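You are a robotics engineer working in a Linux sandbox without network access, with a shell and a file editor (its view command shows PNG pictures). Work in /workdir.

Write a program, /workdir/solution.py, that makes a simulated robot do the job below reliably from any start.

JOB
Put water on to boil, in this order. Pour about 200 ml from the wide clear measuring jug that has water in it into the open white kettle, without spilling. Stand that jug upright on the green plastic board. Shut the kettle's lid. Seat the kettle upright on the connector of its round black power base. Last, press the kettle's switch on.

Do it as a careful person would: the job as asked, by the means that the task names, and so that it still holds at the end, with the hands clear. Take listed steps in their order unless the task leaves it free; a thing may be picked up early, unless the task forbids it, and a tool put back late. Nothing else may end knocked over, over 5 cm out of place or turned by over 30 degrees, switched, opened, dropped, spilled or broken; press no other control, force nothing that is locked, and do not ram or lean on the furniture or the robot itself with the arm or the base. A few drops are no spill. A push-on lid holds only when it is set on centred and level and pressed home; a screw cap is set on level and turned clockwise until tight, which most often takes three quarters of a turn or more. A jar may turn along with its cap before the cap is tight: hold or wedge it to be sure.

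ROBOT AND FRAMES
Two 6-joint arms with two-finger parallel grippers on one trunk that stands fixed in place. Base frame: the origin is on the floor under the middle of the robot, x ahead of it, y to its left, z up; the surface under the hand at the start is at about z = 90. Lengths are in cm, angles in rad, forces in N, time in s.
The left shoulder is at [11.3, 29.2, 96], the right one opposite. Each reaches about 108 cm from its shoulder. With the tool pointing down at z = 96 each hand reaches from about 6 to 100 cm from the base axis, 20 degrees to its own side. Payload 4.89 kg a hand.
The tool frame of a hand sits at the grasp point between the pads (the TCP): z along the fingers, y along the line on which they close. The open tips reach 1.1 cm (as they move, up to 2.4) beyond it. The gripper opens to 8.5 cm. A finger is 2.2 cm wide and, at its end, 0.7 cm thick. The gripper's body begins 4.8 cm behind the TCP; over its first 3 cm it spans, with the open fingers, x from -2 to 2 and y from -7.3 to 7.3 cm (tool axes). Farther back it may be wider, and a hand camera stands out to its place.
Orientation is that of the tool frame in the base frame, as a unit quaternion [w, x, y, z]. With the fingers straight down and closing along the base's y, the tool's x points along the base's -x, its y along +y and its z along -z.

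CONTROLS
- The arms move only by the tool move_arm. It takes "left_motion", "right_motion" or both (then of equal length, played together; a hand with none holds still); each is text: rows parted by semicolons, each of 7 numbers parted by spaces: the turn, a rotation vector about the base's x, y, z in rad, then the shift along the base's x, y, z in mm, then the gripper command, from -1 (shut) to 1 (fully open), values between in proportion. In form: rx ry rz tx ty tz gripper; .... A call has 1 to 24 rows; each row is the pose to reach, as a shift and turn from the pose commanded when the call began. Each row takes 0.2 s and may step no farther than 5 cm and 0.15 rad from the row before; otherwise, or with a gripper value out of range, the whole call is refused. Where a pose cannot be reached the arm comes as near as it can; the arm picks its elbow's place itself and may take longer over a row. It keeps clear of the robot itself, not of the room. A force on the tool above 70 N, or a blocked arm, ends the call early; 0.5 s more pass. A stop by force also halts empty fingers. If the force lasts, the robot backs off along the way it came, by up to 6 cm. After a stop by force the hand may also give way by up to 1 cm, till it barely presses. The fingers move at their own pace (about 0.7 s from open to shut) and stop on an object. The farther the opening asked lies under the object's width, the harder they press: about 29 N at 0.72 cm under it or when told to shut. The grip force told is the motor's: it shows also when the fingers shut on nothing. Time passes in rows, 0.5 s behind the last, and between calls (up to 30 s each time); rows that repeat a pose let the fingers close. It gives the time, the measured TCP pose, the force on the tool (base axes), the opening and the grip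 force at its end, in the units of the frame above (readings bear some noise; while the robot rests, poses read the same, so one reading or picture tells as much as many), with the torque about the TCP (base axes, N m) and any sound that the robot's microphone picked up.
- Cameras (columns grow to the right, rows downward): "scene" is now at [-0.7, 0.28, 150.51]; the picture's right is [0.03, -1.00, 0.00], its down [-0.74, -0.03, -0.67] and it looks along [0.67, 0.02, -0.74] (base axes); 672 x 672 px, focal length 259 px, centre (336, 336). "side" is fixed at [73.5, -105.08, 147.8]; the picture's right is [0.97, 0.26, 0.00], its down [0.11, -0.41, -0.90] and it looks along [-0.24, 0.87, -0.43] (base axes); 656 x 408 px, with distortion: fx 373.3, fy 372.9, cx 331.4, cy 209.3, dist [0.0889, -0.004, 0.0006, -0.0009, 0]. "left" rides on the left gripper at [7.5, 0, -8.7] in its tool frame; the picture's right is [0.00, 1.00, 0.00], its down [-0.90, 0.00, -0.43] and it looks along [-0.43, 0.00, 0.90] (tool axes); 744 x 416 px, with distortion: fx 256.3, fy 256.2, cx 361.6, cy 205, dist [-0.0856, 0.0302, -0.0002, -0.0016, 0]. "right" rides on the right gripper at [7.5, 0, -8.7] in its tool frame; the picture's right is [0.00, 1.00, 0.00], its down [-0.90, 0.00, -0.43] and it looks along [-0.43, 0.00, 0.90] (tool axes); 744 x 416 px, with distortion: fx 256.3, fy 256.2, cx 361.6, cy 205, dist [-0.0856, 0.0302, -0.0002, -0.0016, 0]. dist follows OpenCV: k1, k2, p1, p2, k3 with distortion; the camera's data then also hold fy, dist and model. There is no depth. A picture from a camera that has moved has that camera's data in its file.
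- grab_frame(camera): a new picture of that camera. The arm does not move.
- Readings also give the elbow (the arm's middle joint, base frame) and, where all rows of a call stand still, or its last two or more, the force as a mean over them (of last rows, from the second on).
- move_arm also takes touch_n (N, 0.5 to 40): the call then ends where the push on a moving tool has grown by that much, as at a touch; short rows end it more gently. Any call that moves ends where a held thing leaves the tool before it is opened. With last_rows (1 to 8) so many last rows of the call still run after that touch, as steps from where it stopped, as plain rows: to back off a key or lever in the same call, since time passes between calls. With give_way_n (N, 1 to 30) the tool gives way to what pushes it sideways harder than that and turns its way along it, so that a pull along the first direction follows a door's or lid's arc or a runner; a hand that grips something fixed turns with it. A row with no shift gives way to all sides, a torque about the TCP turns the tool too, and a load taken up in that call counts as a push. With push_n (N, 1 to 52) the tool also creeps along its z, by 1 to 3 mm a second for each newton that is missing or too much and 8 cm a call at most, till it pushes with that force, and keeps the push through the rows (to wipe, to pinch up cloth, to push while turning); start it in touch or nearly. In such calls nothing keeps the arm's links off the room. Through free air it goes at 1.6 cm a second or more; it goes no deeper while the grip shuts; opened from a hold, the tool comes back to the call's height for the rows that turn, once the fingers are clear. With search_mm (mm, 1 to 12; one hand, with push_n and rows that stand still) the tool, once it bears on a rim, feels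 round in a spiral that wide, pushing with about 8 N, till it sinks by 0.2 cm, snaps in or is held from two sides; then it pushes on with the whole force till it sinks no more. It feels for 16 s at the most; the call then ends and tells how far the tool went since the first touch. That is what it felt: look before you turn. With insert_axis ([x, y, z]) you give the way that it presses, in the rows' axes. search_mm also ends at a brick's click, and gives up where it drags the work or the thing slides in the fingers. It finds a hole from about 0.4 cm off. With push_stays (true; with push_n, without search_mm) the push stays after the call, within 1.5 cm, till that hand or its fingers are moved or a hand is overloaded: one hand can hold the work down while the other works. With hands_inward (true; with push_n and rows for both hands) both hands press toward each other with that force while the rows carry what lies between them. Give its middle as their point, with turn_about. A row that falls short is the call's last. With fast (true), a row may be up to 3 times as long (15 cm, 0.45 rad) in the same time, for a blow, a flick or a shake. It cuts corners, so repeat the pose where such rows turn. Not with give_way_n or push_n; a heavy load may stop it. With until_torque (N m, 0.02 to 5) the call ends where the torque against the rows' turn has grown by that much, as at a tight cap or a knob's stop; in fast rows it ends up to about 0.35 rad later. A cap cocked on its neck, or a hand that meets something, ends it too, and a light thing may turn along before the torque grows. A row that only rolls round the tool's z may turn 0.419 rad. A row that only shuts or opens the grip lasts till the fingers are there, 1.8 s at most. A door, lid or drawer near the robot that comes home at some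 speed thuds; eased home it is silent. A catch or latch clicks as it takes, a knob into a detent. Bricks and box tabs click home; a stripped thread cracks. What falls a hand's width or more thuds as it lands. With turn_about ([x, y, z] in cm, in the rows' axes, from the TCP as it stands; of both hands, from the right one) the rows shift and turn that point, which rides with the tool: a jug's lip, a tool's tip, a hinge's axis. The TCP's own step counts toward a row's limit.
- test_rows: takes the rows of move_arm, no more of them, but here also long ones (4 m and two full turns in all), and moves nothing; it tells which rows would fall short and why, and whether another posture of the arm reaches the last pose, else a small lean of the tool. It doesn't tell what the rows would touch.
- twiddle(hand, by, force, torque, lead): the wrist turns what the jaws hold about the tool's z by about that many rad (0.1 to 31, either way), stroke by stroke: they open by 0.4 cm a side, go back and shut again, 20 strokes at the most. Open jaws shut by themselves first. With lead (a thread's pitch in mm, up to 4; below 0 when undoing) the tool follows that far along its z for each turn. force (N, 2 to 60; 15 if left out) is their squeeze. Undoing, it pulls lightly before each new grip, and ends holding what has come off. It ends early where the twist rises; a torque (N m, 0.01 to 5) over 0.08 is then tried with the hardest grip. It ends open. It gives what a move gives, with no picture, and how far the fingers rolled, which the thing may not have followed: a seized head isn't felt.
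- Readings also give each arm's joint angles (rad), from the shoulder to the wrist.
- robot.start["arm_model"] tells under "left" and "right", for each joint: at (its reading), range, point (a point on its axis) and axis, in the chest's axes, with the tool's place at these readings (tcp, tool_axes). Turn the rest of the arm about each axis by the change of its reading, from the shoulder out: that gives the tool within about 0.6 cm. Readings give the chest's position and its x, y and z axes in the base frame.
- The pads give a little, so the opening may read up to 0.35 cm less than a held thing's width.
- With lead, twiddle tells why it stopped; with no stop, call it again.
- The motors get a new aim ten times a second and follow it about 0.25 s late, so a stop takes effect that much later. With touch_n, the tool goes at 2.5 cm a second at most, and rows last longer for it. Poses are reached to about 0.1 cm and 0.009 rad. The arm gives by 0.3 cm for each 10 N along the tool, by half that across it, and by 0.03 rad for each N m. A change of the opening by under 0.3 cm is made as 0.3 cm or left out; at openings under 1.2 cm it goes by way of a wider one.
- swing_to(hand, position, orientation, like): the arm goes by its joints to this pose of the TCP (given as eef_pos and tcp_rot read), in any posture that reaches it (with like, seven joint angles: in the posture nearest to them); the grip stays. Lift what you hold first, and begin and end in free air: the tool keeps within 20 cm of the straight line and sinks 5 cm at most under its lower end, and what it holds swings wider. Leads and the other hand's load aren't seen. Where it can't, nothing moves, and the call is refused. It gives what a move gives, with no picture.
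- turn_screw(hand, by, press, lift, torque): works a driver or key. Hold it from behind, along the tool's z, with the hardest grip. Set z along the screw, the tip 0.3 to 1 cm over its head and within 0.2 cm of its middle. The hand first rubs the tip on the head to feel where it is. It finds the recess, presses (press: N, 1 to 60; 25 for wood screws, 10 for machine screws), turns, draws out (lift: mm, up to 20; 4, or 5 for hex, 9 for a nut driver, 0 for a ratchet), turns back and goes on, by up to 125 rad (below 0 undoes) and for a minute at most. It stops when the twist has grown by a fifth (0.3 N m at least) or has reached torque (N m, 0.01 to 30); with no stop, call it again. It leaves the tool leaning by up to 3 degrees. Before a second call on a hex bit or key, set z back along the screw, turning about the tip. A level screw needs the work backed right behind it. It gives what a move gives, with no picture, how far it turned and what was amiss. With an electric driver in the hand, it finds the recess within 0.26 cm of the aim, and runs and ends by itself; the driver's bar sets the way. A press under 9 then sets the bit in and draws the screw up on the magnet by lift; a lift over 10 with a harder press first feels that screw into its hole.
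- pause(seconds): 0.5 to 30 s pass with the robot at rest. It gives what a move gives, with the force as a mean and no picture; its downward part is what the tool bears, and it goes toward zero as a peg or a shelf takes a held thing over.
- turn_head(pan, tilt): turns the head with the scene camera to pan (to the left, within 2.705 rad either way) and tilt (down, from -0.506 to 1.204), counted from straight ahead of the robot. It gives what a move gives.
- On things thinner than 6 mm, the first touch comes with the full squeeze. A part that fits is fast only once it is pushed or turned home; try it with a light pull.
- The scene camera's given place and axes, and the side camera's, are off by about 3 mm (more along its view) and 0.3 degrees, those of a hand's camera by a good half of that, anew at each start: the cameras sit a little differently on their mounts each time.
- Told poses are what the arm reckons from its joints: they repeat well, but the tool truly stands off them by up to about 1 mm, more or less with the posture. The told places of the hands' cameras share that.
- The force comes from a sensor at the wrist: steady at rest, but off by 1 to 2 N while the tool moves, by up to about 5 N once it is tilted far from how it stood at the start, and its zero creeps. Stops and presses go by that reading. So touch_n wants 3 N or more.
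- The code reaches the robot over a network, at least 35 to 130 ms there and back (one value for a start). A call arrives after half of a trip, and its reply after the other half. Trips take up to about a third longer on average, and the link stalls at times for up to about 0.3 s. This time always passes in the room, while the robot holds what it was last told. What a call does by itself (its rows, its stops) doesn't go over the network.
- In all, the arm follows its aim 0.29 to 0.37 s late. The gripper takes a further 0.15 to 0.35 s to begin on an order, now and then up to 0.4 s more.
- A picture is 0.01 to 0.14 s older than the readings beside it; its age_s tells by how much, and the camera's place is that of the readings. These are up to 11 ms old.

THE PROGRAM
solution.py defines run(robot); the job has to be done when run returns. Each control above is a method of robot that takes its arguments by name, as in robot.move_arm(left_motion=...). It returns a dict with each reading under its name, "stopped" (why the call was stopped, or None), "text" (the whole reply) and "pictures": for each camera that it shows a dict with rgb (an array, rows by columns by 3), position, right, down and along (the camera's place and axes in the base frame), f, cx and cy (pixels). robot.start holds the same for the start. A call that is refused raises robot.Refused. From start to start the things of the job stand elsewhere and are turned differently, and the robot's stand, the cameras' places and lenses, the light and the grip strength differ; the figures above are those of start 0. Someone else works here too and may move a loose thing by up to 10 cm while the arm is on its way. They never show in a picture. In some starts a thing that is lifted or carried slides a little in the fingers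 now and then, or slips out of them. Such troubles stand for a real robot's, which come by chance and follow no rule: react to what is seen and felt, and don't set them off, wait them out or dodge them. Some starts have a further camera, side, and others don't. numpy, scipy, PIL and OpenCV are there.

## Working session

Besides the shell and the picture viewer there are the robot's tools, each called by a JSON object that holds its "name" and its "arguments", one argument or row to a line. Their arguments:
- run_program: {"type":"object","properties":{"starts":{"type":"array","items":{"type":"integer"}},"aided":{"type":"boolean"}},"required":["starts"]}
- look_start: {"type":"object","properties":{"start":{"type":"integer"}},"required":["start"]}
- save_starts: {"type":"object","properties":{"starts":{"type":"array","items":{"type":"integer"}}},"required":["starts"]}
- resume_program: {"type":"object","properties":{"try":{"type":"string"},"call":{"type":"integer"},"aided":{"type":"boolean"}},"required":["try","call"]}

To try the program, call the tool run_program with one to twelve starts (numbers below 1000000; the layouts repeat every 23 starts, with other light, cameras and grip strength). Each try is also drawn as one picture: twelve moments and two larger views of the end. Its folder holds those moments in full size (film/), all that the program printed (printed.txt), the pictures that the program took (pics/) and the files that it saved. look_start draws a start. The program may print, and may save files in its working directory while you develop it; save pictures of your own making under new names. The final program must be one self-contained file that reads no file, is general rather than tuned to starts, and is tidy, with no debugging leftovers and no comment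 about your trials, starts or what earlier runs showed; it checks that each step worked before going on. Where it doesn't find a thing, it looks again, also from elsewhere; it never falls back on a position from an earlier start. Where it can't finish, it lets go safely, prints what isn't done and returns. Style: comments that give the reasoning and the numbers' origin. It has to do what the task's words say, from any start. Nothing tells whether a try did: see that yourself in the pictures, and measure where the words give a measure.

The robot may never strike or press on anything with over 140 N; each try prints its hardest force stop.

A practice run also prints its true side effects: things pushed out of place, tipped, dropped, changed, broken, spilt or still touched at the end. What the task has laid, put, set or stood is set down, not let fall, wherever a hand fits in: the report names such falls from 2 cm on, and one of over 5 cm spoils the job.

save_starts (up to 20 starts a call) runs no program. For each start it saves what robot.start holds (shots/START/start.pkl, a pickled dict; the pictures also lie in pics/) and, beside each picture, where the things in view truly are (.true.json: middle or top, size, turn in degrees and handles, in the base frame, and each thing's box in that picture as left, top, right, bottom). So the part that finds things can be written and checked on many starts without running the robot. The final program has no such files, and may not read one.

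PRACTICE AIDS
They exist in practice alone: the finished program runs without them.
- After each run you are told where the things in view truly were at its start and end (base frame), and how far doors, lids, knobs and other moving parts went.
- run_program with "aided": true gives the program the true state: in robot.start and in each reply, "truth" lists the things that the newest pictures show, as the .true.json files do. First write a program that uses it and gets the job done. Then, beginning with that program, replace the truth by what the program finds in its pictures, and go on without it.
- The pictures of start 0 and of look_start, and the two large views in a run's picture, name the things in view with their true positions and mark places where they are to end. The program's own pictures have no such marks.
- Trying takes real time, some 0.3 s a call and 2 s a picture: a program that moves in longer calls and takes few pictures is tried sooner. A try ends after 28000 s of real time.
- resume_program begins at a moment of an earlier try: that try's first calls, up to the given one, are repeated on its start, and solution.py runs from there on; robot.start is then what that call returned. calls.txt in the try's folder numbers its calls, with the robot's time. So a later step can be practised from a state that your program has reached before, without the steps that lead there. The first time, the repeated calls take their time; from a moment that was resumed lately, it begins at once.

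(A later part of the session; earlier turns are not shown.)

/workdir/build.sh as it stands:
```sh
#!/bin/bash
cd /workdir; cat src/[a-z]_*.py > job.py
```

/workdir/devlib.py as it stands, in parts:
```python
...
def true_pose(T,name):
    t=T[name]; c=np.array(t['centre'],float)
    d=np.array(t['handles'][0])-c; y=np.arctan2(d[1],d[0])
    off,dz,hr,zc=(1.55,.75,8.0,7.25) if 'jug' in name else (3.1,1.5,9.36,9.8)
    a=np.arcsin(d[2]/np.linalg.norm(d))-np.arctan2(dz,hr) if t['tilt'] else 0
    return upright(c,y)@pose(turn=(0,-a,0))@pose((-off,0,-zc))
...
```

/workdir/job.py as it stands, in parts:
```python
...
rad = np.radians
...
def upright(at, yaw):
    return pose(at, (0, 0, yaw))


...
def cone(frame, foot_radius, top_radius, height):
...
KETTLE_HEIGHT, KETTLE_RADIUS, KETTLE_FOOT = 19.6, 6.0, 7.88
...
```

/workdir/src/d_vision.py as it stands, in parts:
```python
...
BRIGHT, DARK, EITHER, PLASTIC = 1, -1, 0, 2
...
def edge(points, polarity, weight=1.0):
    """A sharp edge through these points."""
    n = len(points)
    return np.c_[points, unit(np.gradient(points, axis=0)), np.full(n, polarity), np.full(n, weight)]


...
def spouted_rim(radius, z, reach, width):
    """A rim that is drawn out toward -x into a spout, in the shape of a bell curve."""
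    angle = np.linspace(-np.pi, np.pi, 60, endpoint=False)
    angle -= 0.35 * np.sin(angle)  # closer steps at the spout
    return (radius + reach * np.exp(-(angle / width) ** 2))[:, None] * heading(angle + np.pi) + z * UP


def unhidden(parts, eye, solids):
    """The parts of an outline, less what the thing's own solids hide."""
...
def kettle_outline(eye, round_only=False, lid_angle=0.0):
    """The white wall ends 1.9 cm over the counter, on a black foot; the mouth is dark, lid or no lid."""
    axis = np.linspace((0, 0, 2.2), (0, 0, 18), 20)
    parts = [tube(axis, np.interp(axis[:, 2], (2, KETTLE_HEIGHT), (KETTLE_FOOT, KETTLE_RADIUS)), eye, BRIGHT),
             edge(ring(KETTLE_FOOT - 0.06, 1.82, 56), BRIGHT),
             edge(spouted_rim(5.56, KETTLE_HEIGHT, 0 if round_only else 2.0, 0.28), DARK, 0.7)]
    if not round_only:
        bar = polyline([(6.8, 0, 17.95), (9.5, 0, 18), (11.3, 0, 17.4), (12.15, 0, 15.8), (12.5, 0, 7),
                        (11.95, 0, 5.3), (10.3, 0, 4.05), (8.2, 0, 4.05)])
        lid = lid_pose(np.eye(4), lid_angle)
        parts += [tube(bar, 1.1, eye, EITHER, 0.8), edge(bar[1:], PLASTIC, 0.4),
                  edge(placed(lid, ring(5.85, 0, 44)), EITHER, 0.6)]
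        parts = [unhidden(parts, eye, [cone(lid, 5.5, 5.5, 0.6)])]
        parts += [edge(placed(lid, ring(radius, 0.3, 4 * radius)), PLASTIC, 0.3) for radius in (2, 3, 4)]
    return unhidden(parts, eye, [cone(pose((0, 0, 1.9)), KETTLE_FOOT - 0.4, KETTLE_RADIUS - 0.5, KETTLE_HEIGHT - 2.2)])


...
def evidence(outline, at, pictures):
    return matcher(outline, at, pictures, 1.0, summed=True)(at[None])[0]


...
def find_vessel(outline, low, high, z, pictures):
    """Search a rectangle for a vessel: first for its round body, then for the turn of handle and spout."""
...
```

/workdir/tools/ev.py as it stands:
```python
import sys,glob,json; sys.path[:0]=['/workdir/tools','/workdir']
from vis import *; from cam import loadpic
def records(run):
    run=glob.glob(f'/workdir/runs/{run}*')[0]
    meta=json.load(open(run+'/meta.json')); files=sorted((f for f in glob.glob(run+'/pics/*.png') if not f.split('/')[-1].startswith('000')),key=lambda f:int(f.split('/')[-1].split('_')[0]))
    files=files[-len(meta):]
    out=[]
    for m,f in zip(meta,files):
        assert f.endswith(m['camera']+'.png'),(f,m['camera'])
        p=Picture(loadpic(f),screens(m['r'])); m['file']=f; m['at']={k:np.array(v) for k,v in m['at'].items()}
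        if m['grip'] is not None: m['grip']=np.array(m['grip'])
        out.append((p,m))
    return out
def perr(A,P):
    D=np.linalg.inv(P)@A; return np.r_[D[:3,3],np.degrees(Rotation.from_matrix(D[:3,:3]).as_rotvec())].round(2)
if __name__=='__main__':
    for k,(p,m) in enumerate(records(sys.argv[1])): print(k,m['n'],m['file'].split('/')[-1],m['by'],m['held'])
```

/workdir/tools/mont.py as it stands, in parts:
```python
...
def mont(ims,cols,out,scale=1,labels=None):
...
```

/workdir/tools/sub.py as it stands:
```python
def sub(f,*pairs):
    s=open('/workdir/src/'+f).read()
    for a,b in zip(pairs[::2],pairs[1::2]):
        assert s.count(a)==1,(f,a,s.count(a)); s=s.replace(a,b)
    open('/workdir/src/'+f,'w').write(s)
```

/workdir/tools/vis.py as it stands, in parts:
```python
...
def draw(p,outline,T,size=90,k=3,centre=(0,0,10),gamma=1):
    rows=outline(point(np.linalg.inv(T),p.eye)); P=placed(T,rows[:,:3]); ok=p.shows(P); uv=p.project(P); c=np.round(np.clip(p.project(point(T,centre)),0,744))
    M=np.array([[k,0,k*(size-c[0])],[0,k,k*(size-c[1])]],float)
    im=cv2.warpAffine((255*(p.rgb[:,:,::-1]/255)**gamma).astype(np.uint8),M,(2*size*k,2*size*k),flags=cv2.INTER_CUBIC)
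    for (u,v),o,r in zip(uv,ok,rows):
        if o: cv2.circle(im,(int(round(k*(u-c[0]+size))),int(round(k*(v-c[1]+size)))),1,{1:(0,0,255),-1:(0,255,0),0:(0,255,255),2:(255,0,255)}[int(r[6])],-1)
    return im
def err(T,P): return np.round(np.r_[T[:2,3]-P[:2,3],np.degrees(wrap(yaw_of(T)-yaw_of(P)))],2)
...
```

View /workdir/viz/m1.png

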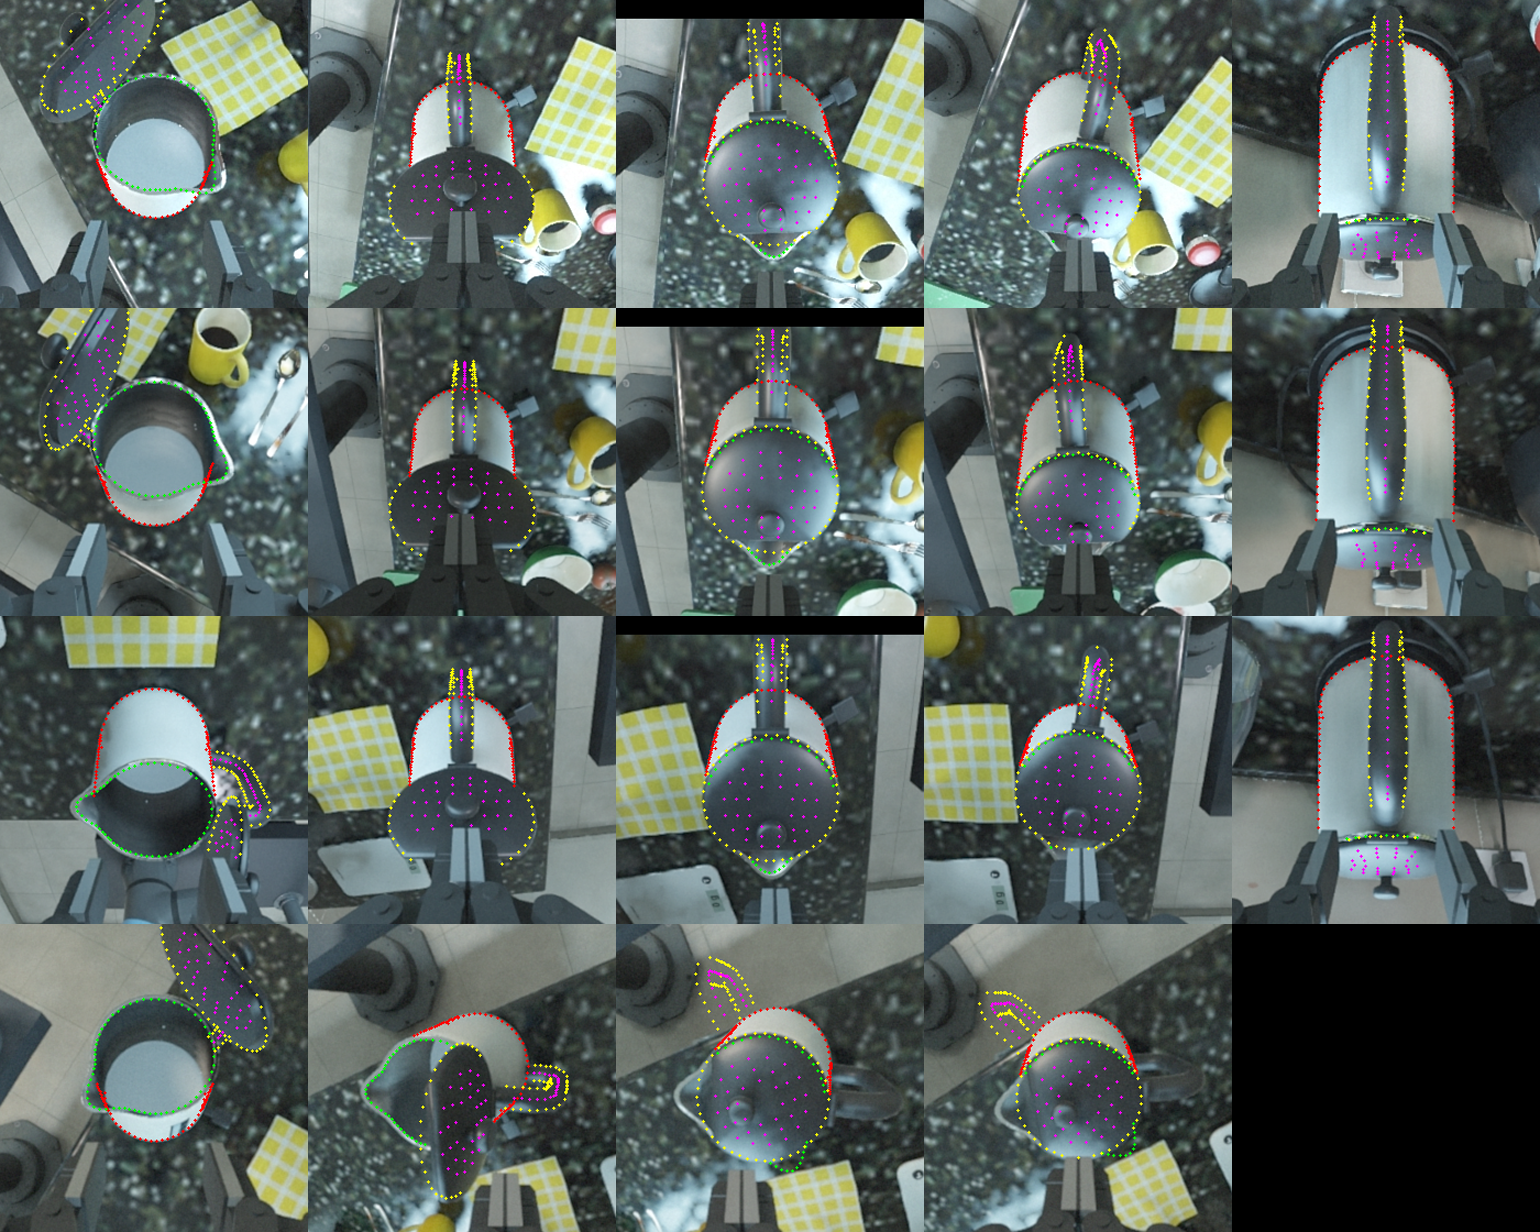

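```bash
cd /workdir; export OMP_NUM_THREADS=1; python - <<'E'
import sys; sys.path[:0]=['tools','.']
from sub import sub
sub('d_vision.py','''        parts = [unhidden(parts, eye, [cone(lid, 5.5, 5.5, 0.6)])]''','''        # From above, the white rim of the spout is what shows the kettle's turn best.
        parts.append(edge(spouted_rim(KETTLE_RADIUS, KETTLE_HEIGHT, 2.0, 0.3)[23:38], BRIGHT, 1.2))
        parts = [unhidden(parts, eye, [cone(lid, 5.5, 5.5, 0.6)])]''')
E
./build.sh; cat > /tmp/b.py <<'E'
import sys; sys.path[:0]=['tools','.']
from ev import *
ims=[]
for run in ('010_start0','010_start1','010_start2','010_start3'):
    for p,m in records(run):
        if m['camera']=='scene' or m['held'] or 'find_base' in m['by'] or 'press_switch' in m['by'] or 'take' in m['by']: continue
        if 'pour' in m['by'] or 'stand_jug_on_board' in m['by']: continue
        lid=rad(m['T']['kettle lid']['now']); P=true_pose(m['T'],'kettle')
        ol=partial(kettle_outline,lid_angle=lid)
        h=find_vessel(ol,P[:2,3]-12,P[:2,3]+12,P[2,3],[p])
        rival=max(evidence(ol,h[0]@upright((0,0,0),rad(a)),[p]) for a in range(30,331,6))
        if 'look_from' in m['by']: ims.append(draw(p,ol,h[0],50,4,centre=(-5,0,19.6),gamma=.7))
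        print('  ',m['by'][-3:],round(np.degrees(lid)),err(h[0],P),round(h[1],2),round(evidence(ol,h[0],[p])),round(rival),flush=True)
mont(ims,4,'viz/m1.png',1)
E
python /tmp/b.py
```

```text
   ['shut_lid', 'sight_from_above', 'look_from'] 82 [-0.07 -0.23 -0.63] 0.27 31 20
   ['<module>', 'run', 'shut_lid'] 82 [ 0.01 -0.17 -0.34] 0.42 37 26
   ['<module>', 'run', 'shut_lid'] 0 [ 0.01 -0.22 -0.07] 0.36 45 29
   ['seat_kettle', 'sight_from_above', 'look_from'] 0 [ 0.   -0.11 -0.59] 0.32 34 27
   ['<module>', 'run', 'seat_kettle'] 0 [-0.    0.08  0.17] 0.47 47 36
   ['shut_lid', 'sight_from_above', 'look_from'] 82 [ 0.1   0.12 -0.22] 0.35 42 23
   ['<module>', 'run', 'shut_lid'] 82 [-0.33  0.1   0.12] 0.42 37 24
   ['<module>', 'run', 'shut_lid'] 0 [-0.28  0.12  0.53] 0.36 44 31
   ['seat_kettle', 'sight_from_above', 'look_from'] 0 [-0.27  0.16 -0.21] 0.36 39 35
   ['<module>', 'run', 'seat_kettle'] 0 [-0.22 -0.26  0.41] 0.46 46 36
   ['shut_lid', 'sight_from_above', 'look_from'] 82 [-0.19  0.02 -0.43] 0.34 45 31
   ['<module>', 'run', 'shut_lid'] 82 [-0.16  0.08 -0.14] 0.46 41 27
   ['<module>', 'run', 'shut_lid'] 0 [-0.21  0.03 -1.4 ] 0.37 46 35
   ['seat_kettle', 'sight_from_above', 'look_from'] 0 [-0.21  0.05 -1.97] 0.35 38 31
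   ['<module>', 'run', 'seat_kettle'] 0 [-0.18  0.03 -0.35] 0.4 40 32
   ['shut_lid', 'sight_from_above', 'look_from'] 82 [ 0.15 -0.26  0.49] 0.32 37 27
   ['<module>', 'run', 'shut_lid'] 82 [ 0.06 -0.26  0.7 ] 0.37 45 23
   ['<module>', 'run', 'shut_lid'] 0 [ 0.03 -0.2   1.34] 0.33 42 30
   ['seat_kettle', 'sight_from_above', 'look_from'] 0 [ 0.06 -0.19  1.34] 0.34 43 31
```

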